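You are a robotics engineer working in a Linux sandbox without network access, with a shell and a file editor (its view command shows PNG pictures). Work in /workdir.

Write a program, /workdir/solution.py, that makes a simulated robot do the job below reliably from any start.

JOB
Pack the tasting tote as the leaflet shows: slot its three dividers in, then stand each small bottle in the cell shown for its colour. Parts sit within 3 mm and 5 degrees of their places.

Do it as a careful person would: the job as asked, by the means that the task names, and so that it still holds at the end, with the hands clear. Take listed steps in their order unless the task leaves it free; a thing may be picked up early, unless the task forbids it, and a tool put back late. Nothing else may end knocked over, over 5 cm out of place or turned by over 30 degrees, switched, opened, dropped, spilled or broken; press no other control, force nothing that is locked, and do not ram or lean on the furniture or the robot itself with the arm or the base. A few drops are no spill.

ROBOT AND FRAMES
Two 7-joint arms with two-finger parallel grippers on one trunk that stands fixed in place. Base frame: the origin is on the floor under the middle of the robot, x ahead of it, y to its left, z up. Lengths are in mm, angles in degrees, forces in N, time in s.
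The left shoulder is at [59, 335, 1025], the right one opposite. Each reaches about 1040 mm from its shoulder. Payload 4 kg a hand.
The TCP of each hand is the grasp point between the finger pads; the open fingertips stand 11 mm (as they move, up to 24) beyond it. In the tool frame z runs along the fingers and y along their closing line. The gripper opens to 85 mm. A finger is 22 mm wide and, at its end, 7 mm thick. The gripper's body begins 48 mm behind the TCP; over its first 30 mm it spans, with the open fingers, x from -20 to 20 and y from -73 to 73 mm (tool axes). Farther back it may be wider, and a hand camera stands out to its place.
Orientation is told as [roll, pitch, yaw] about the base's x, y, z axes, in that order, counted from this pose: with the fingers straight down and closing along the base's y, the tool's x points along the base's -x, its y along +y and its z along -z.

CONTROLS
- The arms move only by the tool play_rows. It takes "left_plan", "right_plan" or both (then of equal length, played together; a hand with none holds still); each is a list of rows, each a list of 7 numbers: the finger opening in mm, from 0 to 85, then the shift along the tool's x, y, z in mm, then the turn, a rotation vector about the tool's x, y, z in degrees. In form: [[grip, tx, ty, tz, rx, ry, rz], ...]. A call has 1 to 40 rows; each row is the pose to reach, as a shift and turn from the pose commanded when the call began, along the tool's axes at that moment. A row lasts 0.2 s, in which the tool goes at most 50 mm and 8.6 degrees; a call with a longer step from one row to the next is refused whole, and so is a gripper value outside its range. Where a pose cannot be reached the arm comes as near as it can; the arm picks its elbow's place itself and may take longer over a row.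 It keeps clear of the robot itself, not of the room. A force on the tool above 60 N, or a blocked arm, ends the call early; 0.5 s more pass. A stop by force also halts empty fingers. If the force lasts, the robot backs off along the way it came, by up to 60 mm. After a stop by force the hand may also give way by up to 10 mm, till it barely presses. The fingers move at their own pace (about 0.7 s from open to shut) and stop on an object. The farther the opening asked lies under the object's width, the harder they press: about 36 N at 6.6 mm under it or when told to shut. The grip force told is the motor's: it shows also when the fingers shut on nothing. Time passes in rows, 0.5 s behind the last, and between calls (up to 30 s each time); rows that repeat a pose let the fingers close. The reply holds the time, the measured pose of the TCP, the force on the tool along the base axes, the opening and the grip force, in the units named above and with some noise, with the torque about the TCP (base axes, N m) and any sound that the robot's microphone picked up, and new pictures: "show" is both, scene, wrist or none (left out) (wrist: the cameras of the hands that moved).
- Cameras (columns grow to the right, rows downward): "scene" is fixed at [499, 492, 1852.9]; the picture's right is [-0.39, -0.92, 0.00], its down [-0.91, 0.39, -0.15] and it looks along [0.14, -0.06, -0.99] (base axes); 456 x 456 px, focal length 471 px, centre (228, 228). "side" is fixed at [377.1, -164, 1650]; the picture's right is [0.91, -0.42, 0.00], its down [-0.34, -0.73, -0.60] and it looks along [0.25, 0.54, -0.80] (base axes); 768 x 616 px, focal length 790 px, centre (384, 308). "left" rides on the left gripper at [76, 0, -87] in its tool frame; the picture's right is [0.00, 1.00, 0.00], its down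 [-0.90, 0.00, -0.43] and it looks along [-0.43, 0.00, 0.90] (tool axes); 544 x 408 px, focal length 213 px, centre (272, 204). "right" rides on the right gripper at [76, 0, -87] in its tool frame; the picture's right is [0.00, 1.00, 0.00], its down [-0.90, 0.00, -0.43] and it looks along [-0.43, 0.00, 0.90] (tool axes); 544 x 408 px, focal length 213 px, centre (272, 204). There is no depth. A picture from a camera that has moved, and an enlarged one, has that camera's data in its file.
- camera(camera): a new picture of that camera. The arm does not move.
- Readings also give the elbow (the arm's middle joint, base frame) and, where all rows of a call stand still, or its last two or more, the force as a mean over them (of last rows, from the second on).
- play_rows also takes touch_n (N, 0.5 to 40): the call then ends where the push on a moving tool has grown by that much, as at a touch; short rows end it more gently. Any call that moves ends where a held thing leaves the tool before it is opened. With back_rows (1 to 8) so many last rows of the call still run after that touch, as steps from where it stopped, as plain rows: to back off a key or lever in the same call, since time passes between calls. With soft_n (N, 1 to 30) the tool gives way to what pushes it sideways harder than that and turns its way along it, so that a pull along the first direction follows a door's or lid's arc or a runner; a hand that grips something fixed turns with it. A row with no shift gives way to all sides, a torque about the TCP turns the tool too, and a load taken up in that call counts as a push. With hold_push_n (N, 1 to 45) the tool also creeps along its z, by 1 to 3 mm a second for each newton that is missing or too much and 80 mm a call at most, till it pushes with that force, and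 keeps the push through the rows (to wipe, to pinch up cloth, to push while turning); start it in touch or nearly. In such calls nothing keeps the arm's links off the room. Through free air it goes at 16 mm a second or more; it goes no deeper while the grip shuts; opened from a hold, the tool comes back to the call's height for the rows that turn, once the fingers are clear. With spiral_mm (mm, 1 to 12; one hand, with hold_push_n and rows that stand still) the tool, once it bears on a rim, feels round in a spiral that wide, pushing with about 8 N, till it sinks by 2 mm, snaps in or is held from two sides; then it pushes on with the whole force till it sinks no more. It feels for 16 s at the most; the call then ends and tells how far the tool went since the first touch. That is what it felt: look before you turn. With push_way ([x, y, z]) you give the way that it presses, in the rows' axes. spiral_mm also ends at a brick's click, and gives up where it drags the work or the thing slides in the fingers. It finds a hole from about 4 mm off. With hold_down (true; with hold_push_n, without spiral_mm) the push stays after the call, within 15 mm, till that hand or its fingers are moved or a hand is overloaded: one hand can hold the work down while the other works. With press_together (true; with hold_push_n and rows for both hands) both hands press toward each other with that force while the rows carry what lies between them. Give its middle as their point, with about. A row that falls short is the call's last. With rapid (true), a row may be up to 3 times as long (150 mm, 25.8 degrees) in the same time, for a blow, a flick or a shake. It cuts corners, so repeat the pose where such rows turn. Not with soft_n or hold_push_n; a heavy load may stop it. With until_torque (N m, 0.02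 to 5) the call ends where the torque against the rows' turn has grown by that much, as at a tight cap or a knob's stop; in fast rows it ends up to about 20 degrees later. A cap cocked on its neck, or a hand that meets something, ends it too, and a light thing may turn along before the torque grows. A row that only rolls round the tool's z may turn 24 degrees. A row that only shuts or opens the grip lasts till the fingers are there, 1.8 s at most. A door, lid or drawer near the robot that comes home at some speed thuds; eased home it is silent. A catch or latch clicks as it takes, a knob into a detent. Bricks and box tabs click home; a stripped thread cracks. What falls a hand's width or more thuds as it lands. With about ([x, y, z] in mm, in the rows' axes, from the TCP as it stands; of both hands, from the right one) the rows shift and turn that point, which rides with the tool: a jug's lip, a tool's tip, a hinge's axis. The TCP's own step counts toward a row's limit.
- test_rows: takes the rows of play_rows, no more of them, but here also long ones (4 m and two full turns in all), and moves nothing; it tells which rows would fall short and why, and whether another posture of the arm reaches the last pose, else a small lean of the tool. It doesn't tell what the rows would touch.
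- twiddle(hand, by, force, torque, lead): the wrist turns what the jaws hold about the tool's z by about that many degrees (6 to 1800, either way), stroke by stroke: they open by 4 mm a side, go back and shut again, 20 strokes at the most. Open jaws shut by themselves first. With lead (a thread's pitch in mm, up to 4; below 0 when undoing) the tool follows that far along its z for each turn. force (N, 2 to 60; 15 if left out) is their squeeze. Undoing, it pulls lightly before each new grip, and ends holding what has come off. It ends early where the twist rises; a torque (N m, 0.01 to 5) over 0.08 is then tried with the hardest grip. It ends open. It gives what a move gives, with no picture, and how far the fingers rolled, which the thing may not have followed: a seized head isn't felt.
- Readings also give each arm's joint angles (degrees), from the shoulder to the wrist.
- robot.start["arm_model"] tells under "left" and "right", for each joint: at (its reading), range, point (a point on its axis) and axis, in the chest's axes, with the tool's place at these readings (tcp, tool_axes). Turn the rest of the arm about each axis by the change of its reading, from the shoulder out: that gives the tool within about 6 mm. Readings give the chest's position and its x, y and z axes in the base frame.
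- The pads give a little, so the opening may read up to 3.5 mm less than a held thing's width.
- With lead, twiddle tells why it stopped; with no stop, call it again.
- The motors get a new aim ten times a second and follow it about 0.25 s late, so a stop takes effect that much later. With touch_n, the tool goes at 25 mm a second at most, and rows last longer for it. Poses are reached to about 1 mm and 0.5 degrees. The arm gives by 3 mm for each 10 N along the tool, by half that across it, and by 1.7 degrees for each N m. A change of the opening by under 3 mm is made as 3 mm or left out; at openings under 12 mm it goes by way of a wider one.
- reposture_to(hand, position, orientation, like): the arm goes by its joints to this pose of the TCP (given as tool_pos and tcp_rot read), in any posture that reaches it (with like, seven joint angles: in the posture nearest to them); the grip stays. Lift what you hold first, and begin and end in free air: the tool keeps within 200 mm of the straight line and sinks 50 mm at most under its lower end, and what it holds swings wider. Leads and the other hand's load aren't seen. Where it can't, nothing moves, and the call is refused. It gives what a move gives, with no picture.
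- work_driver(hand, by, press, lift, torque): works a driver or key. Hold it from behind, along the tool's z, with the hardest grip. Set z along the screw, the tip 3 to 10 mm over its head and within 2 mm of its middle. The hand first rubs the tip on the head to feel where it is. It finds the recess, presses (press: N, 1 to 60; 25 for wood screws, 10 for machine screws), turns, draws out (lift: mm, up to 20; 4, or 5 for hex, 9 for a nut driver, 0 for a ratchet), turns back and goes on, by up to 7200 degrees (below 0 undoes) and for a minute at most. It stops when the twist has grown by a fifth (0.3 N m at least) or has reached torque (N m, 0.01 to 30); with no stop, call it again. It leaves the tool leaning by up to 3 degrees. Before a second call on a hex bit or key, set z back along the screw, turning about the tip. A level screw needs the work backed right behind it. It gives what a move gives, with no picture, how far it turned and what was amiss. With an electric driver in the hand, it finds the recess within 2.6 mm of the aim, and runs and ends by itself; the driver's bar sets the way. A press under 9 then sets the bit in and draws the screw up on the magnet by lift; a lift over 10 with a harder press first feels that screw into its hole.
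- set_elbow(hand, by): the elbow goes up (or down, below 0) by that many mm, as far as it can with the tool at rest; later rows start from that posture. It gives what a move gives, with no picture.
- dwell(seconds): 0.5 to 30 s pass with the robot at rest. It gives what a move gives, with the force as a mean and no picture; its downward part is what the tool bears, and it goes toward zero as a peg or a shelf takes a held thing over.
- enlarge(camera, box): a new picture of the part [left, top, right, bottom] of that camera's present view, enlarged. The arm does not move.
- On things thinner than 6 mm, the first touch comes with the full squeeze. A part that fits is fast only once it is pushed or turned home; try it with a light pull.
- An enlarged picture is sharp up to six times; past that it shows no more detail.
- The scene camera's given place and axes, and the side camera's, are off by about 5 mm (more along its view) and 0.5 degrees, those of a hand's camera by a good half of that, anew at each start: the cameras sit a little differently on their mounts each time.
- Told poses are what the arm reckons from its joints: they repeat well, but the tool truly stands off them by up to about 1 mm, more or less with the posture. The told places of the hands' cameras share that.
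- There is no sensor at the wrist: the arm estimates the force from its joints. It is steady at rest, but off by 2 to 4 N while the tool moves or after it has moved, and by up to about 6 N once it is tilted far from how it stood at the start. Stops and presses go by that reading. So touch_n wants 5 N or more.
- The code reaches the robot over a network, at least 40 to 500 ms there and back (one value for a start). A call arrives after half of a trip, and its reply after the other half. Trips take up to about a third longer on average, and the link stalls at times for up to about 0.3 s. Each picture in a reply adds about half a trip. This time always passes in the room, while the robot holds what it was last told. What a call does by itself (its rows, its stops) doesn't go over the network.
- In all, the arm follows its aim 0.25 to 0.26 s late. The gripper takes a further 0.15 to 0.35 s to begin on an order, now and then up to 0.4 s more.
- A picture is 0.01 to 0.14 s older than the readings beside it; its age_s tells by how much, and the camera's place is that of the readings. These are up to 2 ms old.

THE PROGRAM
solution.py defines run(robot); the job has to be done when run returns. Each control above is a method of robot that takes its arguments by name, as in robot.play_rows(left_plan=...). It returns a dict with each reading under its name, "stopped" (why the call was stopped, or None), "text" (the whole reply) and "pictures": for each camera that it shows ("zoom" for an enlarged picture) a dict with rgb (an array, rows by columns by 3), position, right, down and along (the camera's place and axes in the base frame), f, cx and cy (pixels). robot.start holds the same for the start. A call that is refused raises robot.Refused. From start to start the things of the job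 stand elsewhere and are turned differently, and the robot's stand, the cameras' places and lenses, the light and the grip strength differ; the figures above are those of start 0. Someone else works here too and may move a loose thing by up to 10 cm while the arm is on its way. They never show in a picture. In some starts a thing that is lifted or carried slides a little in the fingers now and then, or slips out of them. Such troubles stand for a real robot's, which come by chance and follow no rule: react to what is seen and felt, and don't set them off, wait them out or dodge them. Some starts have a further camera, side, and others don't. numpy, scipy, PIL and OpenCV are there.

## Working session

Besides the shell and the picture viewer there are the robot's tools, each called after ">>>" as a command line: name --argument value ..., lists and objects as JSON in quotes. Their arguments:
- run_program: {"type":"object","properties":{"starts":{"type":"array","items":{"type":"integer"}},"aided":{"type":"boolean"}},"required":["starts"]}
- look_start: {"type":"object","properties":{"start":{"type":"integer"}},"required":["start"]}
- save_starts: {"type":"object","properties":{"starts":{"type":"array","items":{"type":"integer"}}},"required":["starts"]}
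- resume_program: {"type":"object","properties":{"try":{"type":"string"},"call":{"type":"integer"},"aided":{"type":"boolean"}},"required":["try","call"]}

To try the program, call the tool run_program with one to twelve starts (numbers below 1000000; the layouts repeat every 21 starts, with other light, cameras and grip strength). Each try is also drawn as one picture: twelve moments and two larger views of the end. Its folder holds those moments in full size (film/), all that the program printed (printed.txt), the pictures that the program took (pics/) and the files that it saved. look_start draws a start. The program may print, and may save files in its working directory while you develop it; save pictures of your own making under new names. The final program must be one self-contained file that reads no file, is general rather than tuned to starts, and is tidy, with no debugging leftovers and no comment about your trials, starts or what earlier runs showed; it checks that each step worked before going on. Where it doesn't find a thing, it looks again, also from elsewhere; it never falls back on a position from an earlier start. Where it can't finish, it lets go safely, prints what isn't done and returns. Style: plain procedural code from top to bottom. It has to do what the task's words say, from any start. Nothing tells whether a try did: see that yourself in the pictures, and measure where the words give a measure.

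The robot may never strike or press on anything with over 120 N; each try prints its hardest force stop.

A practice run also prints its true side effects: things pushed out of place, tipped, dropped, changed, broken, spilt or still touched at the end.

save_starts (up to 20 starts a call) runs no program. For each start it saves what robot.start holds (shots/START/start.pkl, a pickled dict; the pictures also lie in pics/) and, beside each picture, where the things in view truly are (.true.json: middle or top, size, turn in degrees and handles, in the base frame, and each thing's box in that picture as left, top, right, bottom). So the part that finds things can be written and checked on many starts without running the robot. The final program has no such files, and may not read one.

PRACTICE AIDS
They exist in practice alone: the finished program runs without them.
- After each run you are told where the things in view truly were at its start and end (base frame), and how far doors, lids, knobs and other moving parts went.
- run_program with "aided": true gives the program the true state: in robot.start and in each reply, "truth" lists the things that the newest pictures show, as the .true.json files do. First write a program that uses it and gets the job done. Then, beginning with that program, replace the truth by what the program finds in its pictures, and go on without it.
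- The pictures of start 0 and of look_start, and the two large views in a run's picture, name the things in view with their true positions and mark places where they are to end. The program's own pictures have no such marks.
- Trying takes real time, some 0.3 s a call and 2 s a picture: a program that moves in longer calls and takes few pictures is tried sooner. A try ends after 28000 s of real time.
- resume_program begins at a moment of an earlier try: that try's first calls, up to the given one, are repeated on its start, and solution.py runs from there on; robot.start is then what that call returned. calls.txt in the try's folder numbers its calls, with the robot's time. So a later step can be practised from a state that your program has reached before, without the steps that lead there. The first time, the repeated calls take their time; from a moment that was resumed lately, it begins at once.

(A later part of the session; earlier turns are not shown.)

>>> run_program --starts '[212,213,214,215,216,217,218,219,220,221,222,223]'

```text
start 212: the program ran to its end; ended at 419 s after 240 calls; force stops 0; side effects: none; picture: runs/041_start212/film.png
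truly, at the start (base frame, mm): tasting tote middle [713.0, 376.0, 784.0], turned 132.0 degrees; short divider middle [621.0, 608.0, 798.0], turned 8.0 degrees; short divider middle [627.0, 564.0, 798.0], turned 8.0 degrees; long divider middle [615.0, 653.0, 809.0], turned 8.0 degrees; small elderberry bottle middle [611.0, 183.0, 832.0], turned 94.0 degrees; small gooseberry bottle middle [769.0, 177.0, 832.0], turned -131.0 degrees; small raspberry bottle middle [641.0, 45.0, 832.0], turned 55.0 degrees; small dandelion bottle middle [797.0, -12.0, 832.0], turned 47.0 degrees; small blueberry bottle middle [526.0, 410.0, 832.0], turned 109.0 degrees; small rosehip bottle middle [522.0, -76.0, 832.0], turned -62.0 degrees; divider stand middle [622.0, 607.0, 754.0], turned -82.0 degrees
truly, at the end (base frame, mm): tasting tote middle [713.0, 376.0, 784.0], turned 132.0 degrees; short divider middle [694.0, 397.0, 798.0], turned 42.0 degrees; short divider middle [732.0, 355.0, 798.0], turned 42.0 degrees; long divider middle [713.0, 376.0, 809.0], turned -48.0 degrees; small elderberry bottle middle [731.0, 316.0, 840.0], turned 106.0 degrees; small gooseberry bottle middle [693.0, 356.0, 840.0], turned -119.0 degrees; small raspberry bottle middle [653.0, 399.0, 840.0], turned 97.0 degrees; small dandelion bottle middle [773.0, 353.0, 840.0], turned 104.0 degrees; small blueberry bottle middle [735.0, 397.0, 840.0], turned 151.0 degrees; small rosehip bottle middle [697.0, 438.0, 840.0], turned 10.0 degrees; divider stand middle [621.0, 609.0, 754.0], turned -82.0 degrees; leaflet middle [1032.0, 227.0, 873.0], turned -88.0 degrees
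The tote is packed.

start 213: the program ran to its end; ended at 391 s after 240 calls; force stops 0; side effects: none; picture: runs/041_start213/film.png
truly, at the start (base frame, mm): tasting tote middle [750.0, 389.0, 784.0], turned 121.0 degrees; short divider middle [668.0, 629.0, 798.0], turned 18.0 degrees; short divider middle [682.0, 586.0, 798.0], turned 18.0 degrees; long divider middle [653.0, 672.0, 809.0], turned 18.0 degrees; small elderberry bottle middle [582.0, -93.0, 832.0], turned 77.0 degrees; small gooseberry bottle middle [748.0, 127.0, 832.0], turned 122.0 degrees; small raspberry bottle middle [571.0, 67.0, 832.0], turned 10.0 degrees; small dandelion bottle middle [570.0, 295.0, 832.0], turned 94.0 degrees; small blueberry bottle middle [539.0, 487.0, 832.0], turned 101.0 degrees; small rosehip bottle middle [732.0, -72.0, 832.0], turned -163.0 degrees; divider stand middle [668.0, 628.0, 754.0], turned -72.0 degrees
truly, at the end (base frame, mm): tasting tote middle [750.0, 389.0, 784.0], turned 121.0 degrees; short divider middle [734.0, 414.0, 798.0], turned 31.0 degrees; short divider middle [764.0, 365.0, 798.0], turned 31.0 degrees; long divider middle [749.0, 389.0, 809.0], turned -59.0 degrees; small elderberry bottle middle [754.0, 325.0, 840.0], turned 122.0 degrees; small gooseberry bottle middle [727.0, 375.0, 840.0], turned 138.0 degrees; small raspberry bottle middle [697.0, 423.0, 840.0], turned 42.0 degrees; small dandelion bottle middle [803.0, 357.0, 840.0], turned 95.0 degrees; small blueberry bottle middle [774.0, 405.0, 840.0], turned 72.0 degrees; small rosehip bottle middle [745.0, 455.0, 840.0], turned -116.0 degrees; divider stand middle [667.0, 629.0, 754.0], turned -73.0 degrees; leaflet middle [1018.0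, 445.0, 873.0], turned -86.0 degrees
The tote is packed.

start 214: the program ran to its end; ended at 438 s after 271 calls; force stops 0; side effects: none; picture: runs/041_start214/film.png
truly, at the start (base frame, mm): tasting tote middle [697.0, 365.0, 784.0], turned -93.0 degrees; short divider middle [674.0, 632.0, 798.0], turned 22.0 degrees; short divider middle [691.0, 591.0, 798.0], turned 22.0 degrees; long divider middle [657.0, 674.0, 809.0], turned 22.0 degrees; small elderberry bottle middle [564.0, 382.0, 832.0], turned -145.0 degrees; small gooseberry bottle middle [774.0, 166.0, 832.0], turned -39.0 degrees; small raspberry bottle middle [539.0, 64.0, 832.0], turned -125.0 degrees; small dandelion bottle middle [551.0, 155.0, 832.0], turned -53.0 degrees; small blueberry bottle middle [730.0, 54.0, 832.0], turned -26.0 degrees; small rosehip bottle middle [642.0, 105.0, 832.0], turned -57.0 degrees; divider stand middle [675.0, 631.0, 754.0], turned -68.0 degrees
truly, at the end (base frame, mm): tasting tote middle [697.0, 365.0, 784.0], turned -93.0 degrees; short divider middle [696.0, 336.0, 798.0], turned -3.0 degrees; short divider middle [700.0, 393.0, 798.0], turned -3.0 degrees; long divider middle [698.0, 365.0, 809.0], turned 87.0 degrees; small elderberry bottle middle [729.0, 420.0, 840.0], turned -124.0 degrees; small gooseberry bottle middle [726.0, 362.0, 840.0], turned -12.0 degrees; small raspberry bottle middle [723.0, 305.0, 840.0], turned -110.0 degrees; small dandelion bottle middle [672.0, 421.0, 840.0], turned -38.0 degrees; small blueberry bottle middle [668.0, 366.0, 840.0], turned 21.0 degrees; small rosehip bottle middle [665.0, 311.0, 840.0], turned -45.0 degrees; leaflet middle [983.0, 246.0, 873.0], turned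 -99.0 degrees; divider stand middle [674.0, 632.0, 754.0], turned -67.0 degrees
The tote is packed.

start 215: the program ran to its end; ended at 399 s after 230 calls; force stops 0; side effects: none; picture: runs/041_start215/film.png
truly, at the start (base frame, mm): tasting tote middle [711.0, 295.0, 784.0], turned 115.0 degrees; short divider middle [649.0, 528.0, 798.0], turned 3.0 degrees; short divider middle [651.0, 484.0, 798.0], turned 3.0 degrees; long divider middle [647.0, 574.0, 809.0], turned 3.0 degrees; small elderberry bottle middle [655.0, 51.0, 832.0], turned 14.0 degrees; small gooseberry bottle middle [759.0, -44.0, 832.0], turned -58.0 degrees; small raspberry bottle middle [807.0, 97.0, 832.0], turned -115.0 degrees; small dandelion bottle middle [652.0, -95.0, 832.0], turned 158.0 degrees; small blueberry bottle middle [577.0, 87.0, 832.0], turned 178.0 degrees; small rosehip bottle middle [548.0, 262.0, 832.0], turned 6.0 degrees; divider stand middle [649.0, 527.0, 754.0], turned -87.0 degrees
truly, at the end (base frame, mm): tasting tote middle [711.0, 296.0, 784.0], turned 115.0 degrees; short divider middle [698.0, 322.0, 798.0], turned 25.0 degrees; short divider middle [722.0, 270.0, 798.0], turned 25.0 degrees; long divider middle [711.0, 296.0, 809.0], turned -65.0 degrees; small elderberry bottle middle [708.0, 232.0, 840.0], turned 38.0 degrees; small gooseberry bottle middle [684.0, 284.0, 840.0], turned -33.0 degrees; small raspberry bottle middle [662.0, 336.0, 840.0], turned -106.0 degrees; small dandelion bottle middle [760.0, 256.0, 840.0], turned -162.0 degrees; small blueberry bottle middle [736.0, 307.0, 840.0], turned -142.0 degrees; small rosehip bottle middle [712.0, 359.0, 840.0], turned 46.0 degrees; divider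 stand middle [649.0, 529.0, 754.0], turned -87.0 degrees; leaflet middle [973.0, 385.0, 873.0], turned -101.0 degrees
The tote is packed.

start 216: the program ran to its end; ended at 365 s after 235 calls; force stops 0; side effects: none; picture: runs/041_start216/film.png
truly, at the start (base frame, mm): tasting tote middle [708.0, 373.0, 784.0], turned -103.0 degrees; short divider middle [671.0, 634.0, 798.0], turned 0.0 degrees; short divider middle [671.0, 589.0, 798.0], turned 0.0 degrees; long divider middle [670.0, 679.0, 809.0], turned 0.0 degrees; small elderberry bottle middle [555.0, 410.0, 832.0], turned -78.0 degrees; small gooseberry bottle middle [735.0, 168.0, 832.0], turned 111.0 degrees; small raspberry bottle middle [530.0, -2.0, 832.0], turned -98.0 degrees; small dandelion bottle middle [702.0, -62.0, 832.0], turned 159.0 degrees; small blueberry bottle middle [630.0, 154.0, 832.0], turned 133.0 degrees; small rosehip bottle middle [790.0, 32.0, 832.0], turned 0.0 degrees
truly, at the end (base frame, mm): tasting tote middle [708.0, 373.0, 784.0], turned -103.0 degrees; short divider middle [703.0, 345.0, 798.0], turned -13.0 degrees; short divider middle [715.0, 400.0, 798.0], turned -13.0 degrees; long divider middle [709.0, 373.0, 809.0], turned 77.0 degrees; small elderberry bottle middle [749.0, 422.0, 840.0], turned -105.0 degrees; small gooseberry bottle middle [737.0, 366.0, 840.0], turned 128.0 degrees; small raspberry bottle middle [722.0, 311.0, 840.0], turned -67.0 degrees; small dandelion bottle middle [694.0, 434.0, 840.0], turned -169.0 degrees; small blueberry bottle middle [681.0, 379.0, 840.0], turned 149.0 degrees; small rosehip bottle middle [667.0, 324.0, 840.0], turned 32.0 degrees; leaflet middle [984.0, 307.0,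 873.0], turned -91.0 degrees; divider stand middle [670.0, 636.0, 754.0], turned -90.0 degrees
The tote is packed.

start 217: the program ran to its end; ended at 457 s after 253 calls; force stops 0; side effects: none; picture: runs/041_start217/film.png
truly, at the start (base frame, mm): tasting tote middle [646.0, 403.0, 784.0], turned -140.0 degrees; short divider middle [684.0, 632.0, 798.0], turned -11.0 degrees; short divider middle [675.0, 588.0, 798.0], turned -11.0 degrees; long divider middle [693.0, 677.0, 809.0], turned -11.0 degrees; small elderberry bottle middle [751.0, 234.0, 832.0], turned 49.0 degrees; small gooseberry bottle middle [695.0, 136.0, 832.0], turned 61.0 degrees; small raspberry bottle middle [603.0, 60.0, 832.0], turned 136.0 degrees; small dandelion bottle middle [628.0, -106.0, 832.0], turned 5.0 degrees; small blueberry bottle middle [556.0, 203.0, 832.0], turned 131.0 degrees; small rosehip bottle middle [775.0, 66.0, 832.0], turned -1.0 degrees; divider stand middle [684.0, 631.0, 754.0], turned -101.0 degrees
truly, at the end (base frame, mm): tasting tote middle [646.0, 403.0, 784.0], turned -140.0 degrees; short divider middle [625.0, 384.0, 798.0], turned -50.0 degrees; short divider middle [668.0, 420.0, 798.0], turned -50.0 degrees; long divider middle [647.0, 403.0, 809.0], turned 40.0 degrees; small elderberry bottle middle [707.0, 416.0, 840.0], turned 77.0 degrees; small gooseberry bottle middle [664.0, 379.0, 840.0], turned 85.0 degrees; small raspberry bottle middle [621.0, 344.0, 840.0], turned 161.0 degrees; small dandelion bottle middle [672.0, 462.0, 840.0], turned 60.0 degrees; small blueberry bottle middle [628.0, 423.0, 840.0], turned 126.0 degrees; small rosehip bottle middle [585.0, 386.0, 840.0], turned 9.0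 degrees; divider stand middle [684.0, 634.0, 754.0], turned -101.0 degrees
The tote is packed.

start 218: the program ran to its end; ended at 405 s after 224 calls; force stops 0; side effects: none; picture: runs/041_start218/film.png
truly, at the start (base frame, mm): tasting tote middle [716.0, 272.0, 784.0], turned -177.0 degrees; short divider middle [618.0, 507.0, 798.0], turned -27.0 degrees; short divider middle [598.0, 467.0, 798.0], turned -27.0 degrees; long divider middle [639.0, 547.0, 809.0], turned -27.0 degrees; small elderberry bottle middle [757.0, 144.0, 832.0], turned -161.0 degrees; small gooseberry bottle middle [623.0, -37.0, 832.0], turned -1.0 degrees; small raspberry bottle middle [623.0, 120.0, 832.0], turned -144.0 degrees; small dandelion bottle middle [535.0, -7.0, 832.0], turned 151.0 degrees; small blueberry bottle middle [562.0, 300.0, 832.0], turned -165.0 degrees; small rosehip bottle middle [707.0, 25.0, 832.0], turned 35.0 degrees; divider stand middle [618.0, 506.0, 754.0], turned -117.0 degrees
truly, at the end (base frame, mm): tasting tote middle [716.0, 272.0, 784.0], turned -177.0 degrees; short divider middle [688.0, 269.0, 798.0], turned -87.0 degrees; short divider middle [745.0, 273.0, 798.0], turned -87.0 degrees; long divider middle [717.0, 271.0, 809.0], turned 3.0 degrees; small elderberry bottle middle [774.0, 244.0, 840.0], turned -158.0 degrees; small gooseberry bottle middle [717.0, 242.0, 840.0], turned 16.0 degrees; small raspberry bottle middle [660.0, 238.0, 840.0], turned -143.0 degrees; small dandelion bottle middle [771.0, 302.0, 840.0], turned 169.0 degrees; small blueberry bottle middle [715.0, 300.0, 840.0], turned 168.0 degrees; small rosehip bottle middle [659.0, 295.0, 840.0], turned 53.0 degrees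; divider stand middle [619.0, 508.0, 754.0], turned -117.0 degrees; leaflet middle [1011.0, 404.0, 873.0], turned -101.0 degrees
The tote is packed.

start 219: the program ran to its end; ended at 356 s after 223 calls; force stops 0; side effects: none; picture: runs/041_start219/film.png
truly, at the start (base frame, mm): tasting tote middle [715.0, 484.0, 784.0], turned 66.0 degrees; short divider middle [611.0, 710.0, 798.0], turned 23.0 degrees; short divider middle [629.0, 669.0, 798.0], turned 23.0 degrees; long divider middle [593.0, 752.0, 809.0], turned 23.0 degrees; small elderberry bottle middle [753.0, 258.0, 832.0], turned -16.0 degrees; small gooseberry bottle middle [642.0, 121.0, 832.0], turned -42.0 degrees; small raspberry bottle middle [552.0, 402.0, 832.0], turned -162.0 degrees; small dandelion bottle middle [589.0, -17.0, 832.0], turned 13.0 degrees; small blueberry bottle middle [520.0, 501.0, 832.0], turned 127.0 degrees; small rosehip bottle middle [599.0, 220.0, 832.0], turned -130.0 degrees; divider stand middle [611.0, 709.0, 754.0], turned -67.0 degrees
truly, at the end (base frame, mm): tasting tote middle [714.0, 484.0, 784.0], turned 66.0 degrees; short divider middle [702.0, 458.0, 798.0], turned -25.0 degrees; short divider middle [725.0, 510.0, 798.0], turned -24.0 degrees; long divider middle [714.0, 484.0, 809.0], turned 66.0 degrees; small elderberry bottle middle [664.0, 442.0, 840.0], turned -10.0 degrees; small gooseberry bottle middle [688.0, 495.0, 840.0], turned -6.0 degrees; small raspberry bottle middle [711.0, 546.0, 840.0], turned -173.0 degrees; small dandelion bottle middle [716.0, 419.0, 840.0], turned 34.0 degrees; small blueberry bottle middle [740.0, 472.0, 840.0], turned 72.0 degrees; small rosehip bottle middle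 [762.0, 522.0, 840.0], turned -140.0 degrees; leaflet middle [989.0, 369.0, 873.0], turned -104.0 degrees; divider stand middle [609.0, 714.0, 754.0], turned -68.0 degrees
The tote is packed.

start 220: the program ran to its end; ended at 445 s after 224 calls; force stops 0; side effects: none; picture: runs/041_start220/film.png
truly, at the start (base frame, mm): tasting tote middle [668.0, 483.0, 784.0], turned 168.0 degrees; short divider middle [599.0, 676.0, 798.0], turned 5.0 degrees; short divider middle [603.0, 631.0, 798.0], turned 5.0 degrees; long divider middle [595.0, 721.0, 809.0], turned 5.0 degrees; small elderberry bottle middle [603.0, 65.0, 832.0], turned -79.0 degrees; small gooseberry bottle middle [562.0, -27.0, 832.0], turned -92.0 degrees; small raspberry bottle middle [662.0, 323.0, 832.0], turned -125.0 degrees; small dandelion bottle middle [558.0, 324.0, 832.0], turned 119.0 degrees; small blueberry bottle middle [614.0, 217.0, 832.0], turned -66.0 degrees; small rosehip bottle middle [728.0, 62.0, 832.0], turned 38.0 degrees; divider stand middle [599.0, 675.0, 754.0], turned -85.0 degrees
truly, at the end (base frame, mm): tasting tote middle [668.0, 483.0, 784.0], turned 168.0 degrees; short divider middle [640.0, 488.0, 798.0], turned 78.0 degrees; short divider middle [696.0, 477.0, 798.0], turned 78.0 degrees; long divider middle [668.0, 482.0, 809.0], turned -12.0 degrees; small elderberry bottle middle [719.0, 441.0, 840.0], turned -45.0 degrees; small gooseberry bottle middle [662.0, 455.0, 840.0], turned -48.0 degrees; small raspberry bottle middle [606.0, 465.0, 840.0], turned -111.0 degrees; small dandelion bottle middle [730.0, 498.0, 840.0], turned 136.0 degrees; small blueberry bottle middle [675.0, 510.0, 840.0], turned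 -63.0 degrees; small rosehip bottle middle [618.0, 523.0, 840.0], turned 36.0 degrees; divider stand middle [599.0, 677.0, 754.0], turned -85.0 degrees
The tote is packed.

start 221: the program ran to its end; ended at 391 s after 245 calls; force stops 0; side effects: none; picture: runs/041_start221/film.png
truly, at the start (base frame, mm): tasting tote middle [706.0, 382.0, 784.0], turned -83.0 degrees; short divider middle [666.0, 616.0, 798.0], turned -27.0 degrees; short divider middle [646.0, 576.0, 798.0], turned -27.0 degrees; long divider middle [686.0, 657.0, 809.0], turned -27.0 degrees; small elderberry bottle middle [691.0, 204.0, 832.0], turned -157.0 degrees; small gooseberry bottle middle [515.0, 161.0, 832.0], turned -38.0 degrees; small raspberry bottle middle [636.0, 45.0, 832.0], turned -69.0 degrees; small dandelion bottle middle [568.0, -88.0, 832.0], turned 3.0 degrees; small blueberry bottle middle [807.0, 74.0, 832.0], turned -72.0 degrees; small rosehip bottle middle [518.0, 460.0, 832.0], turned 64.0 degrees
truly, at the end (base frame, mm): tasting tote middle [706.0, 382.0, 784.0], turned -83.0 degrees; short divider middle [703.0, 411.0, 798.0], turned 7.0 degrees; short divider middle [710.0, 355.0, 798.0], turned 7.0 degrees; long divider middle [707.0, 383.0, 809.0], turned -83.0 degrees; small elderberry bottle middle [728.0, 442.0, 840.0], turned -135.0 degrees; small gooseberry bottle middle [734.0, 386.0, 840.0], turned -47.0 degrees; small raspberry bottle middle [743.0, 330.0, 840.0], turned -46.0 degrees; small dandelion bottle middle [671.0, 436.0, 840.0], turned 52.0 degrees; small blueberry bottle middle [678.0, 380.0, 840.0], turned -65.0 degrees; small rosehip bottle middle [686.0, 323.0, 840.0], turned 11.0 degrees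; divider stand middle [666.0, 616.0, 754.0], turned -116.0 degrees; leaflet middle [974.0, 484.0, 873.0], turned -70.0 degrees
The tote is packed.

start 222: the program ran to its end; ended at 421 s after 225 calls; force stops 0; side effects: none; picture: runs/041_start222/film.png
truly, at the start (base frame, mm): tasting tote middle [742.0, 415.0, 784.0], turned 93.0 degrees; short divider middle [616.0, 625.0, 798.0], turned -18.0 degrees; short divider middle [601.0, 582.0, 798.0], turned -18.0 degrees; long divider middle [630.0, 668.0, 809.0], turned -18.0 degrees; small elderberry bottle middle [612.0, -35.0, 832.0], turned -164.0 degrees; small gooseberry bottle middle [749.0, -83.0, 832.0], turned -1.0 degrees; small raspberry bottle middle [575.0, 52.0, 832.0], turned 156.0 degrees; small dandelion bottle middle [645.0, 184.0, 832.0], turned 100.0 degrees; small blueberry bottle middle [532.0, 256.0, 832.0], turned 16.0 degrees; small rosehip bottle middle [614.0, 418.0, 832.0], turned -21.0 degrees; divider stand middle [615.0, 623.0, 754.0], turned -108.0 degrees
truly, at the end (base frame, mm): tasting tote middle [742.0, 415.0, 784.0], turned 93.0 degrees; short divider middle [743.0, 386.0, 798.0], turned 3.0 degrees; short divider middle [740.0, 443.0, 798.0], turned 3.0 degrees; long divider middle [742.0, 414.0, 809.0], turned 93.0 degrees; small elderberry bottle middle [717.0, 354.0, 840.0], turned -131.0 degrees; small gooseberry bottle middle [714.0, 411.0, 840.0], turned 47.0 degrees; small raspberry bottle middle [710.0, 468.0, 840.0], turned -155.0 degrees; small dandelion bottle middle [774.0, 359.0, 840.0], turned 118.0 degrees; small blueberry bottle middle [769.0, 416.0, 840.0], turned 19.0 degrees; small rosehip bottle middle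 [766.0, 471.0, 840.0], turned -2.0 degrees; leaflet middle [974.0, 440.0, 873.0], turned -90.0 degrees; divider stand middle [615.0, 624.0, 754.0], turned -109.0 degrees
The tote is packed.

start 223: the program ran to its end; ended at 418 s after 235 calls; force stops 0; side effects: none; picture: runs/041_start223/film.png
truly, at the start (base frame, mm): tasting tote middle [730.0, 449.0, 784.0], turned -173.0 degrees; short divider middle [590.0, 738.0, 798.0], turned -18.0 degrees; short divider middle [575.0, 696.0, 798.0], turned -18.0 degrees; long divider middle [604.0, 782.0, 809.0], turned -18.0 degrees; small elderberry bottle middle [637.0, 255.0, 832.0], turned 53.0 degrees; small gooseberry bottle middle [793.0, 171.0, 832.0], turned -62.0 degrees; small raspberry bottle middle [556.0, 406.0, 832.0], turned -166.0 degrees; small dandelion bottle middle [618.0, 75.0, 832.0], turned 74.0 degrees; small blueberry bottle middle [625.0, 166.0, 832.0], turned 19.0 degrees; small rosehip bottle middle [788.0, 270.0, 832.0], turned 120.0 degrees; divider stand middle [589.0, 737.0, 754.0], turned -108.0 degrees
truly, at the end (base frame, mm): tasting tote middle [702.0, 445.0, 784.0], turned -173.0 degrees; short divider middle [674.0, 441.0, 798.0], turned 97.0 degrees; short divider middle [731.0, 447.0, 798.0], turned 97.0 degrees; long divider middle [702.0, 444.0, 809.0], turned 7.0 degrees; small elderberry bottle middle [762.0, 421.0, 840.0], turned 76.0 degrees; small gooseberry bottle middle [705.0, 415.0, 840.0], turned -40.0 degrees; small raspberry bottle middle [650.0, 408.0, 840.0], turned 171.0 degrees; small dandelion bottle middle [755.0, 478.0, 840.0], turned 111.0 degrees; small blueberry bottle middle [700.0, 471.0, 840.0], turned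 41.0 degrees; small rosehip bottle middle [641.0, 464.0, 840.0], turned 127.0 degrees; divider stand middle [589.0, 738.0, 754.0], turned -108.0 degrees; leaflet middle [981.0, 321.0, 873.0], turned -96.0 degrees
The tote is packed.
```

```bash
cd /workdir; ls runs/041_start212; cat > dev/chk41.py <<'EOF'
import numpy as np
# tote(x,y,turn), short(x,y,turn) x2, long(x,y,turn), elder, goose, rasp, dandelion, blue, rosehip
D={
212:[(713,376,132),(694,397,42),(732,355,42),(713,376,-48),(731,316),(693,356),(653,399),(773,353),(735,397),(697,438)],
213:[(750,389,121),(734,414,31),(764,365,31),(749,389,-59),(754,325),(727,375),(697,423),(803,357),(774,405),(745,455)],
214:[(697,365,-93),(696,336,-3),(700,393,-3),(698,365,87),(729,420),(726,362),(723,305),(672,421),(668,366),(665,311)],
215:[(711,296,115),(698,322,25),(722,270,25),(711,296,-65),(708,232),(684,284),(662,336),(760,256),(736,307),(712,359)],
216:[(708,373,-103),(703,345,-13),(715,400,-13),(709,373,77),(749,422),(737,366),(722,311),(694,434),(681,379),(667,324)],
217:[(646,403,-140),(625,384,-50),(668,420,-50),(647,403,40),(707,416),(664,379),(621,344),(672,462),(628,423),(585,386)],
218:[(716,272,-177),(688,269,-87),(745,273,-87),(717,271,3),(774,244),(717,242),(660,238),(771,302),(715,300),(659,295)],
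219:[(714,484,66),(702,458,-25),(725,510,-24),(714,484,66),(664,442),(688,495),(711,546),(716,419),(740,472),(762,522)],
220:[(668,483,168),(640,488,78),(696,477,78),(668,482,-12),(719,441),(662,455),(606,465),(730,498),(675,510),(618,523)],
221:[(706,382,-83),(703,411,7),(710,355,7),(707,383,-83),(728,442),(734,386),(743,330),(671,436),(678,380),(686,323)],
222:[(742,415,93),(743,386,3),(740,443,3),(742,414,93),(717,354),(714,411),(710,468),(774,359),(769,416),(766,471)],
223:[(702,445,-173),(674,441,97),(731,447,97),(702,444,7),(762,421),(705,415),(650,408),(755,478),(700,471),(641,464)],
}
for s,v in D.items():
    x,y,a=v[0]; c,n=np.cos(np.radians(a)),np.sin(np.radians(a))
    L=[np.array([c*(p[0]-x)+n*(p[1]-y),-n*(p[0]-x)+c*(p[1]-y)-0.5]) for p in v[1:]]
    G=[(np.sign(L[0][0])*28.5,0),(-np.sign(L[0][0])*28.5,0),(0,0)]+[(i*57,j) for j in(28.5,-28.5) for i in(-1,0,1)]
    e=[np.linalg.norm(l-g) for l,g in zip(L,G)]
    t=[abs((p[2]-a-k+90)%180-90) for p,k in zip(v[1:4],(90,90,0))]
    print(s,np.round(e,1),'turn',t,'max',round(max(e),1))
EOF
python dev/chk41.py
```

```text
calls.txt
film
film.png
pics
printed.txt
solution.py
212 [0.5 0.6 0.5 2.3 1.7 0.3 1.2 2.6 1.6] turn [0, 0, 0] max 2.6
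213 [1.2 0.7 0.6 0.5 2.1 1.2 2.5 1.6 2.7] turn [0, 0, 0] max 2.7
214 [0.5 1.1 0.5 0.4 1.5 1.6 2.4 1.1 1.8] turn [0, 0, 0] max 2.4
215 [0.6 0.6 0.5 0.8 0.8 1.5 0.5 0.9 0.6] turn [0, 0, 0] max 1.5
216 [0.9 0.7 0.5 0.1 0.9 1.4 1.  0.4 0.9] turn [0, 0, 0] max 1.4
217 [0.6 0.9 0.8 1.9 1.9 0.1 1.  1.4 1.9] turn [0, 0, 0] max 1.9
218 [1.1 0.5 1.1 2.1 1.2 2.1 1.  0.5 2.4] turn [0, 0, 0] max 2.4
219 [0.2 0.3 0.5 1.8 0.9 1.9 1.6 0.7 2.8] turn [1, 0, 0] max 2.8
220 [0.4 0.5 0.5 2.2 0.4 1.5 0.7 1.2 0.8] turn [0, 0, 0] max 2.2
221 [0.7 1.2 1.1 0.2 0.9 1.6 0.9 1.4 1.3] turn [0, 0, 0] max 1.6
222 [0.5 0.4 1.1 2.7 2.7 2.4 1.2 1.1 2.6] turn [0, 0, 0] max 2.7
223 [0.2 1.2 0.5 2.2 1.3 1.6 1.7 2.3 2.1] turn [0, 0, 0] max 2.3
```

View /workdir/runs/041_start214/film.png

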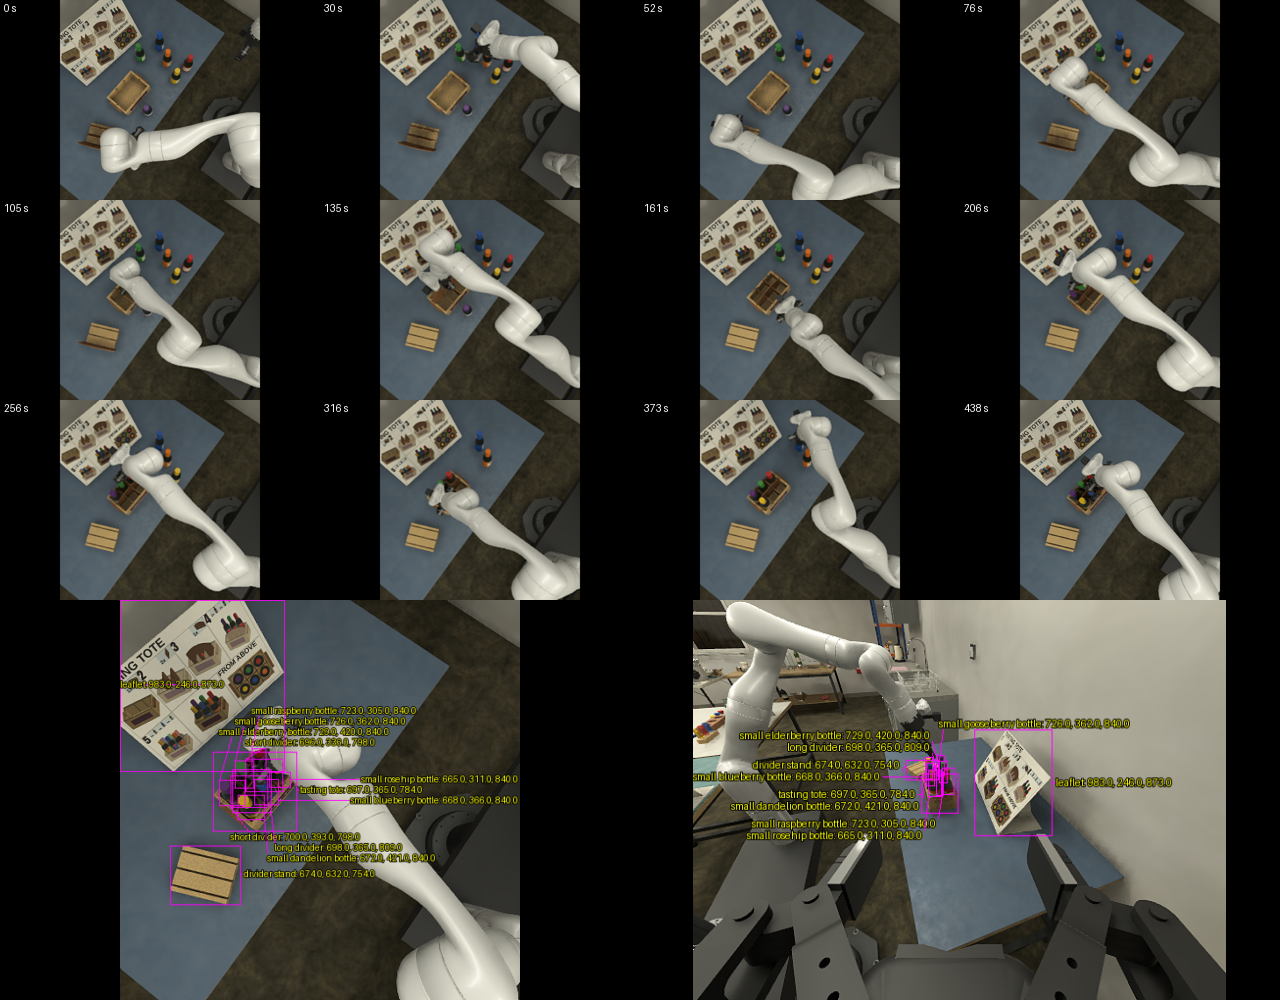

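```bash
cd /workdir; cat dev/score.py; python dev/score.py 35 2>&1 | cut -c1-250 | head -70
```

```text
"""score aided dev runs from recorded truth; usage: score.py run..."""
from replay import *
PLAN=[['purple','green','red'],['yellow','blue','orange']]
def known_truth(L):
    known={}; out=[]
    for e in L:
        T=e['r'].get('truth',[])
        for n in {t['name'] for t in T}:
            ts=[t for t in T if t['name']==n]
            if n=='short divider' and len(ts)==1 and len(known.get(n,[]))==2:
                ts=ts+[max(known[n],key=lambda k:np.linalg.norm(np.array(k['centre'])-ts[0]['centre']))]
            known[n]=ts
        out.append([t for ts in known.values() for t in ts])
    return out
def judge(T):
    P=tpose([t for t in T if 'tote' in t['name']][0])@frame(y=.5); worst=0; bad=[]
    for t in T:
        c=apply(np.linalg.inv(P),t['centre']); a=0
        if t['name']=='short divider': e=c-(np.sign(c[0])*28.5,0,58); a=wrap(t['yaw']-heading(P)-90,180)
        elif t['name']=='long divider': e=c-(0,0,69); a=wrap(t['yaw']-heading(P),180)
        elif 'bottle' in t['name']:
            col=NAMES[t['name'].split()[1]]; r=int(col in PLAN[1]); e=c-((PLAN[r].index(col)-1)*57,28.5-57*r,100.3)
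        else: continue
        n=np.linalg.norm(e)
        if n>3 or abs(a)>5 or t['tilt']>5: bad.append((t['name'],e.round(1).tolist(),t['tilt']))
        else: worst=max(worst,n)
    return worst,bad
if __name__=='__main__':
  for d in runs(*map(int,sys.argv[1:])):
    L=pickle.load(open(d+'/rec.pkl','rb')); TR=pickle.load(open(d+'/trace.pkl','rb')); K=known_truth(L)
    out=d.split('start')[1]
    if K[-1]:
        worst,bad=judge(K[-1]); out+=f' worst {worst:.1f} '+(f'BAD {len(bad)} {bad[0]}' if bad else 'ok')
    for lab in ('standing','tote','held','seated'):
        v=[t['values'][0] for t in TR if t['label']==lab]
        if v: out+=f' {lab[:4]} {min(v):.2f}'
    out+=' slid '+str([round(-t['values'][1][2]) for t in TR if t['label']=='held' and abs(t['values'][1][2])>2])
    print(out)
    for t in TR:
        if t['label'] not in('standing','tote','held','seated','inserted','found','entry','moved','centred','endwise') or (t['label']=='inserted' and abs(t['values'][0])>2.5) or (t['label']=='moved' and np.linalg.norm(t['values'][2][:2])>15) or (t['label']=='seated' and np.abs(t['values'][1][:3]).max()>2.5):
            print('    ',t['call'],t['label'],t['part'],*[round(float(v),2) if isinstance(v,(float,np.floating)) else v.round(1) if isinstance(v,np.ndarray) else str(v)[:18] for v in t['values']])
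    for i,e in enumerate(L):
        st=e['r'].get('stopped')
        if st and 'touch' not in st and 'force on the tool changed' not in st: print('    ',i,'STOP',st[:70],e['tag'].split('<')[1:3],e['r'].get('left_tool_pos'))
Traceback (most recent call last):
  File "/workdir/dev/score.py", line 2, in <module>
    from replay import *
  File "/workdir/dev/replay.py", line 3, in <module>
    exec(open('p1_base.py').read()+open('p3_cam.py').read())
         ~~~~^^^^^^^^^^^^^^
FileNotFoundError: [Errno 2] No such file or directory: 'p1_base.py'
```

```bash
cd /workdir; for s in 212 213 214 215 216 217 218 219 220 221 222 223; do echo "== $s $(wc -l < runs/041_start$s/calls.txt)"; done; head -c 1500 runs/041_start214/calls.txt; echo; grep -il "left the tool\|thud" runs/041_start*/calls.txt
```

```text
== 212 240
== 213 240
== 214 271
== 215 230
== 216 235
== 217 253
== 218 224
== 219 223
== 220 224
== 221 245
== 222 225
== 223 235
1 1.2 s play_rows
2 6.1 s reposture_to
3 7.7 s play_rows
4 17.2 s reposture_to
5 18.5 s play_rows
6 18.6 s camera
7 21.4 s play_rows
8 21.6 s camera
9 24.3 s play_rows
10 24.4 s camera
11 24.6 s enlarge
12 30.0 s play_rows
13 30.1 s enlarge
14 33.4 s play_rows
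15 33.5 s enlarge
16 37.1 s play_rows
17 37.2 s enlarge
18 40.6 s play_rows
19 40.7 s enlarge
20 41.1 s enlarge
21 45.6 s play_rows
22 45.7 s camera
23 45.9 s enlarge
24 50.4 s play_rows
25 50.6 s enlarge
26 52.4 s play_rows
27 55.2 s play_rows
28 56.8 s play_rows
29 58.7 s play_rows
30 58.8 s enlarge
31 59.0 s enlarge
32 63.6 s play_rows
33 63.7 s enlarge
34 63.9 s enlarge
35 65.7 s play_rows
36 70.5 s play_rows
37 72.6 s play_rows
38 74.2 s play_rows
39 76.0 s play_rows
40 77.8 s play_rows
41 78.0 s enlarge
42 78.2 s enlarge
43 81.2 s play_rows
44 81.3 s camera
45 81.5 s enlarge
46 84.5 s play_rows
47 84.6 s enlarge
48 85.9 s play_rows
49 88.6 s play_rows
50 90.2 s play_rows
51 92.0 s play_rows
52 92.2 s enlarge
53 92.4 s enlarge
54 97.8 s play_rows
55 98.0 s enlarge
56 98.2 s enlarge
57 100.0 s play_rows
58 104.8 s play_rows
59 106.5 s play_rows
60 108.1 s play_rows
61 109.9 s play_rows
62 111.7 s play_rows
63 111.8 s enlarge
64 112.0 s enlarge
65 115.2 s play_rows
66 115.4 s camera
67 115.5 s enlarge
68 118.3 s play_rows
69 118.5 s enlarge
70 119.8 s play_rows
71 122.7 s play_rows
72 124.3 s play_rows
73 126.2 s play_rows
74 126.4 s camera
75 126.6 s enlarge
76 132.0 s play_rows
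77 132.2 s camera
78 132.3 s enlarge
```

```bash
cd /workdir/dev; python score.py 35 2>&1 | cut -c1-200 | head -70; cat replay.py; cat build.sh; cat p5_rec.py 2>/dev/null | head -60; ls
```

```text
129 worst 2.3 ok stan 0.69 tote 0.98 held 0.72 seat 0.85 slid []
130 worst 1.7 ok stan 0.65 tote 0.82 held 0.77 seat 0.83 slid []
131 worst 1.8 ok stan 0.55 tote 0.90 held 0.68 seat 0.81 slid []
132 worst 2.4 ok stan 0.56 tote 0.94 held 0.67 seat 0.81 slid [5]
     86 seated long divider 0.92 [ 0.8  0.8  7.5  0.3 -0.  -0. ]
     93 located long divider 1.53 tote [709.  373.1 747.9] 1.0 [1.5 0.9 0.8 1.  0.8 1.  0.8 0.9 0.9 0.9 0.8 0.9 0.8]
     100 located long divider 1.51 tote [709.  373.3 747.9] 1.0 [1.5 0.9 0.8 0.9 0.8 0.9 0.9 1.  0.9 1.  0.7 0.9 0.8]
133 worst 1.2 ok stan 0.63 tote 0.90 held 0.67 seat 0.86 slid [4, -3]
134 worst 1.9 ok stan 0.61 tote 0.94 held 0.79 seat 0.74 slid []
135 worst 1.7 ok stan 0.62 tote 0.86 held 0.67 seat 0.80 slid []
     80 inserted long divider 72.78 stopped in row 10  [ 0.7  0.2 72.8] 0
136 worst 2.1 ok stan 0.60 tote 0.87 held 0.71 seat 0.78 slid [2]
137 worst 1.9 ok stan 0.54 tote 0.74 held 0.67 seat 0.66 slid [4, -4]
     60 inserted short divider 77.08 stopped in row 5 ( [-0.1 -0.8 77.1] 0
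     66 inserted short divider 79.02 stopped in row 4 ( [ 0.3 -0.1 79. ] 0
138 worst 2.4 ok stan 0.63 tote 0.93 held 0.71 seat 0.86 slid [28, 21, 18]
     41 located short divider 1.53 divider stand [600.3 579.9 748. ] 1.0 [1.5 1.1 0.9 1.  1.  1.  1.  1.  0.9 1.  1.  1.  1. ]
     48 located short divider 1.53 divider stand [600.5 580.  748. ] 1.0 [1.5 1.3 1.  1.2 1.  1.  0.9 1.  1.  1.  1.  1.1 1. ]
     69 located short divider 1.46 divider stand [600.9 580.9 748. ] 1.0 [1.5 1.  1.  1.1 1.  1.  0.9 1.  0.9 1.  0.9 1.  0.9]
     76 located short divider 1.51 divider stand [601.1 580.7 748. ] 1.0 [1.5 1.1 1.  1.2 1.  1.1 1.1 1.3 1.  1.3 1.  1.1 1. ]
     265 located blue bottle 1.83 None [533.1 252.8 740. ] 1.0 [1.8 1.3 1.4 1.3]
139 worst 1.9 ok stan 0.69 tote 0.83 held 0.78 seat 0.80 slid []
140 worst 2.0 ok stan 0.62 tote 0.80 held 0.68 seat 0.85 slid [3]
     133 moved divider stand 0.59 0.71 [  0.4 -17.7   0.   -0.    0.    0.1]
from common import *
import time,sys
exec(open('p1_base.py').read()+open('p3_cam.py').read())
NAMES={'raspberry':'red','rosehip':'orange','dandelion':'yellow','gooseberry':'green','blueberry':'blue','elderberry':'purple'}
def tpose(t): return frame(t['centre'][0],t['centre'][1],t['centre'][2]-t['size'][2]/2,t['yaw'])
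def rnote(w,r):
    for n,h in w.hands.items():
        if n+'_tool_pos' in r:
            h.pose=frame(*r[n+'_tool_pos']); h.pose[:3,:3]=Rotation.from_euler('xyz',r[n+'_tcp_rot'],degrees=True).as_matrix()@np.diag([-1.,1,-1]); h.width=r[n+'_grip_width']
def new_world():
    w=SimpleNamespace(hands={n:SimpleNamespace(name=n,on=None,mount=np.eye(4)) for n in('left','right')})
    w.tote=SimpleNamespace(kind='tote',pose=None,on=None); w.stand=SimpleNamespace(kind='stand',pose=None,on=None); w.parts=[]
    w.left,w.right=w.hands["left"],w.hands["right"]; w.grip=SimpleNamespace(name="grip",kind=None,on=w.left,pose=None)
    return w
NOM=nudge([76,0,-87,0,0,0]); NOM[:3,:3]=Rotation.from_matrix(np.array([[0,1,0],[-.9035,0,-.4287],[-.4287,0,.9035]]).T).as_matrix()
np.set_printoptions(suppress=True,linewidth=170)
def frames(d):
    L=rec(d); w=new_world(); out=[]; known={}
    for i,e in enumerate(L):
        rnote(w,e['r'])
        if i==0:
            for n,h in w.hands.items(): h.camera=NOM if os.environ.get('NOM') else np.linalg.inv(h.pose)@camera_pose(e['r']['pictures'][n])
        T=e['r'].get('truth',[])
        for n in {t['name'] for t in T}:
            ts=[t for t in T if t['name']==n]
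            if n=='short divider' and len(ts)==1 and len(known.get(n,[]))==2:
                ts=ts+[max(known[n],key=lambda k:np.linalg.norm(np.array(k['centre'])-ts[0]['centre']))]
            known[n]=ts
        if e['name'] in('camera','enlarge') and e['kw']['camera'] in w.hands:
            v=make_view(w,w.hands[e["kw"]["camera"]],list(e['r']['pictures'].values())[0]); v.i=i; v.T=[t for ts in known.values() for t in ts]; v.tag=e['tag']; v.full=e['name']=='camera'; v.tool=w.hands['left'].pose; v.width=w.hands['left'].width
            out.append(v)
    return L,w,out
def tget(v,key): return [t for t in v.T if key in t['name']]
def draw(w,v,things,matches=(),s=1):
    im=cv2.resize(v.rgb.astype(np.uint8),None,fx=s,fy=s,interpolation=cv2.INTER_CUBIC)
    for t in things:
        f=scan(w,v,t,[t],1)
        if f:
            for u in project(v,apply(where(t),f.points))[0]: cv2.circle(im,tuple(((u+.5)*s-.5).round().astype(int).tolist()),0 if s<2 else 1,(0,255,255),-1)
    return im
cd /workdir/dev
(cat p1_base.py; echo; cat p2_move.py p3_cam.py p4_job.py; [ -f p5_extra.py ] && [ "$1" = x ] && cat p5_extra.py; cat recorder.py) > ../solution.py
python -m pyflakes ../solution.py 2>/dev/null; python -c "import ast;ast.parse(open('/workdir/solution.py').read())"; wc -l ../solution.py
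aided_job.py
at.py
build.sh
caps.npy
chk41.py
col.pkl
col1.py
col2.py
col3.py
common.py
e1.py
e2.py
e3.py
ed.py
events.py
final.sh
final_a.py
final_b.py
held.py
last_dev.py
leafmont.py
leafs1.png
lg.py
lib0.py
lint.py
m.png
m2.png
m_scene1.png
m_scene2.png
m_side1.png
meas1.py
meas2.py
mkres.py
o1
o2
o3
old_p1.py
old_p2.py
old_p3.py
ov.py
p1_base.py
p2_move.py
p3_cam.py
p4_job.py
p5_aside.py
p5_drop.py
p5_extra.py
p5_mover.py
recorder.py
replay.py
rp.py
score.py
snap.py
t1.py
t10.py
t11.py
t12.py
t13.py
t14.py
t15.py
t16.py
t17.py
t18.py
t19.py
t2.py
t20.py
t21.py
t22.py
t23.py
t24.py
t25.py
t26.py
t27.py
t28.py
t29.py
t3.py
t4.py
t5.py
t6.py
t7.py
t8.py
t9.py
t_c.py
t_edge.py
t_edge2.py
t_edge3.py
t_edge4.py
t_edge5.py
t_j.py
t_prof.py
t_s2.py
t_search.py
t_view.py
tplan.py
tr.py
truthworld.py
v1
v2
v3
```

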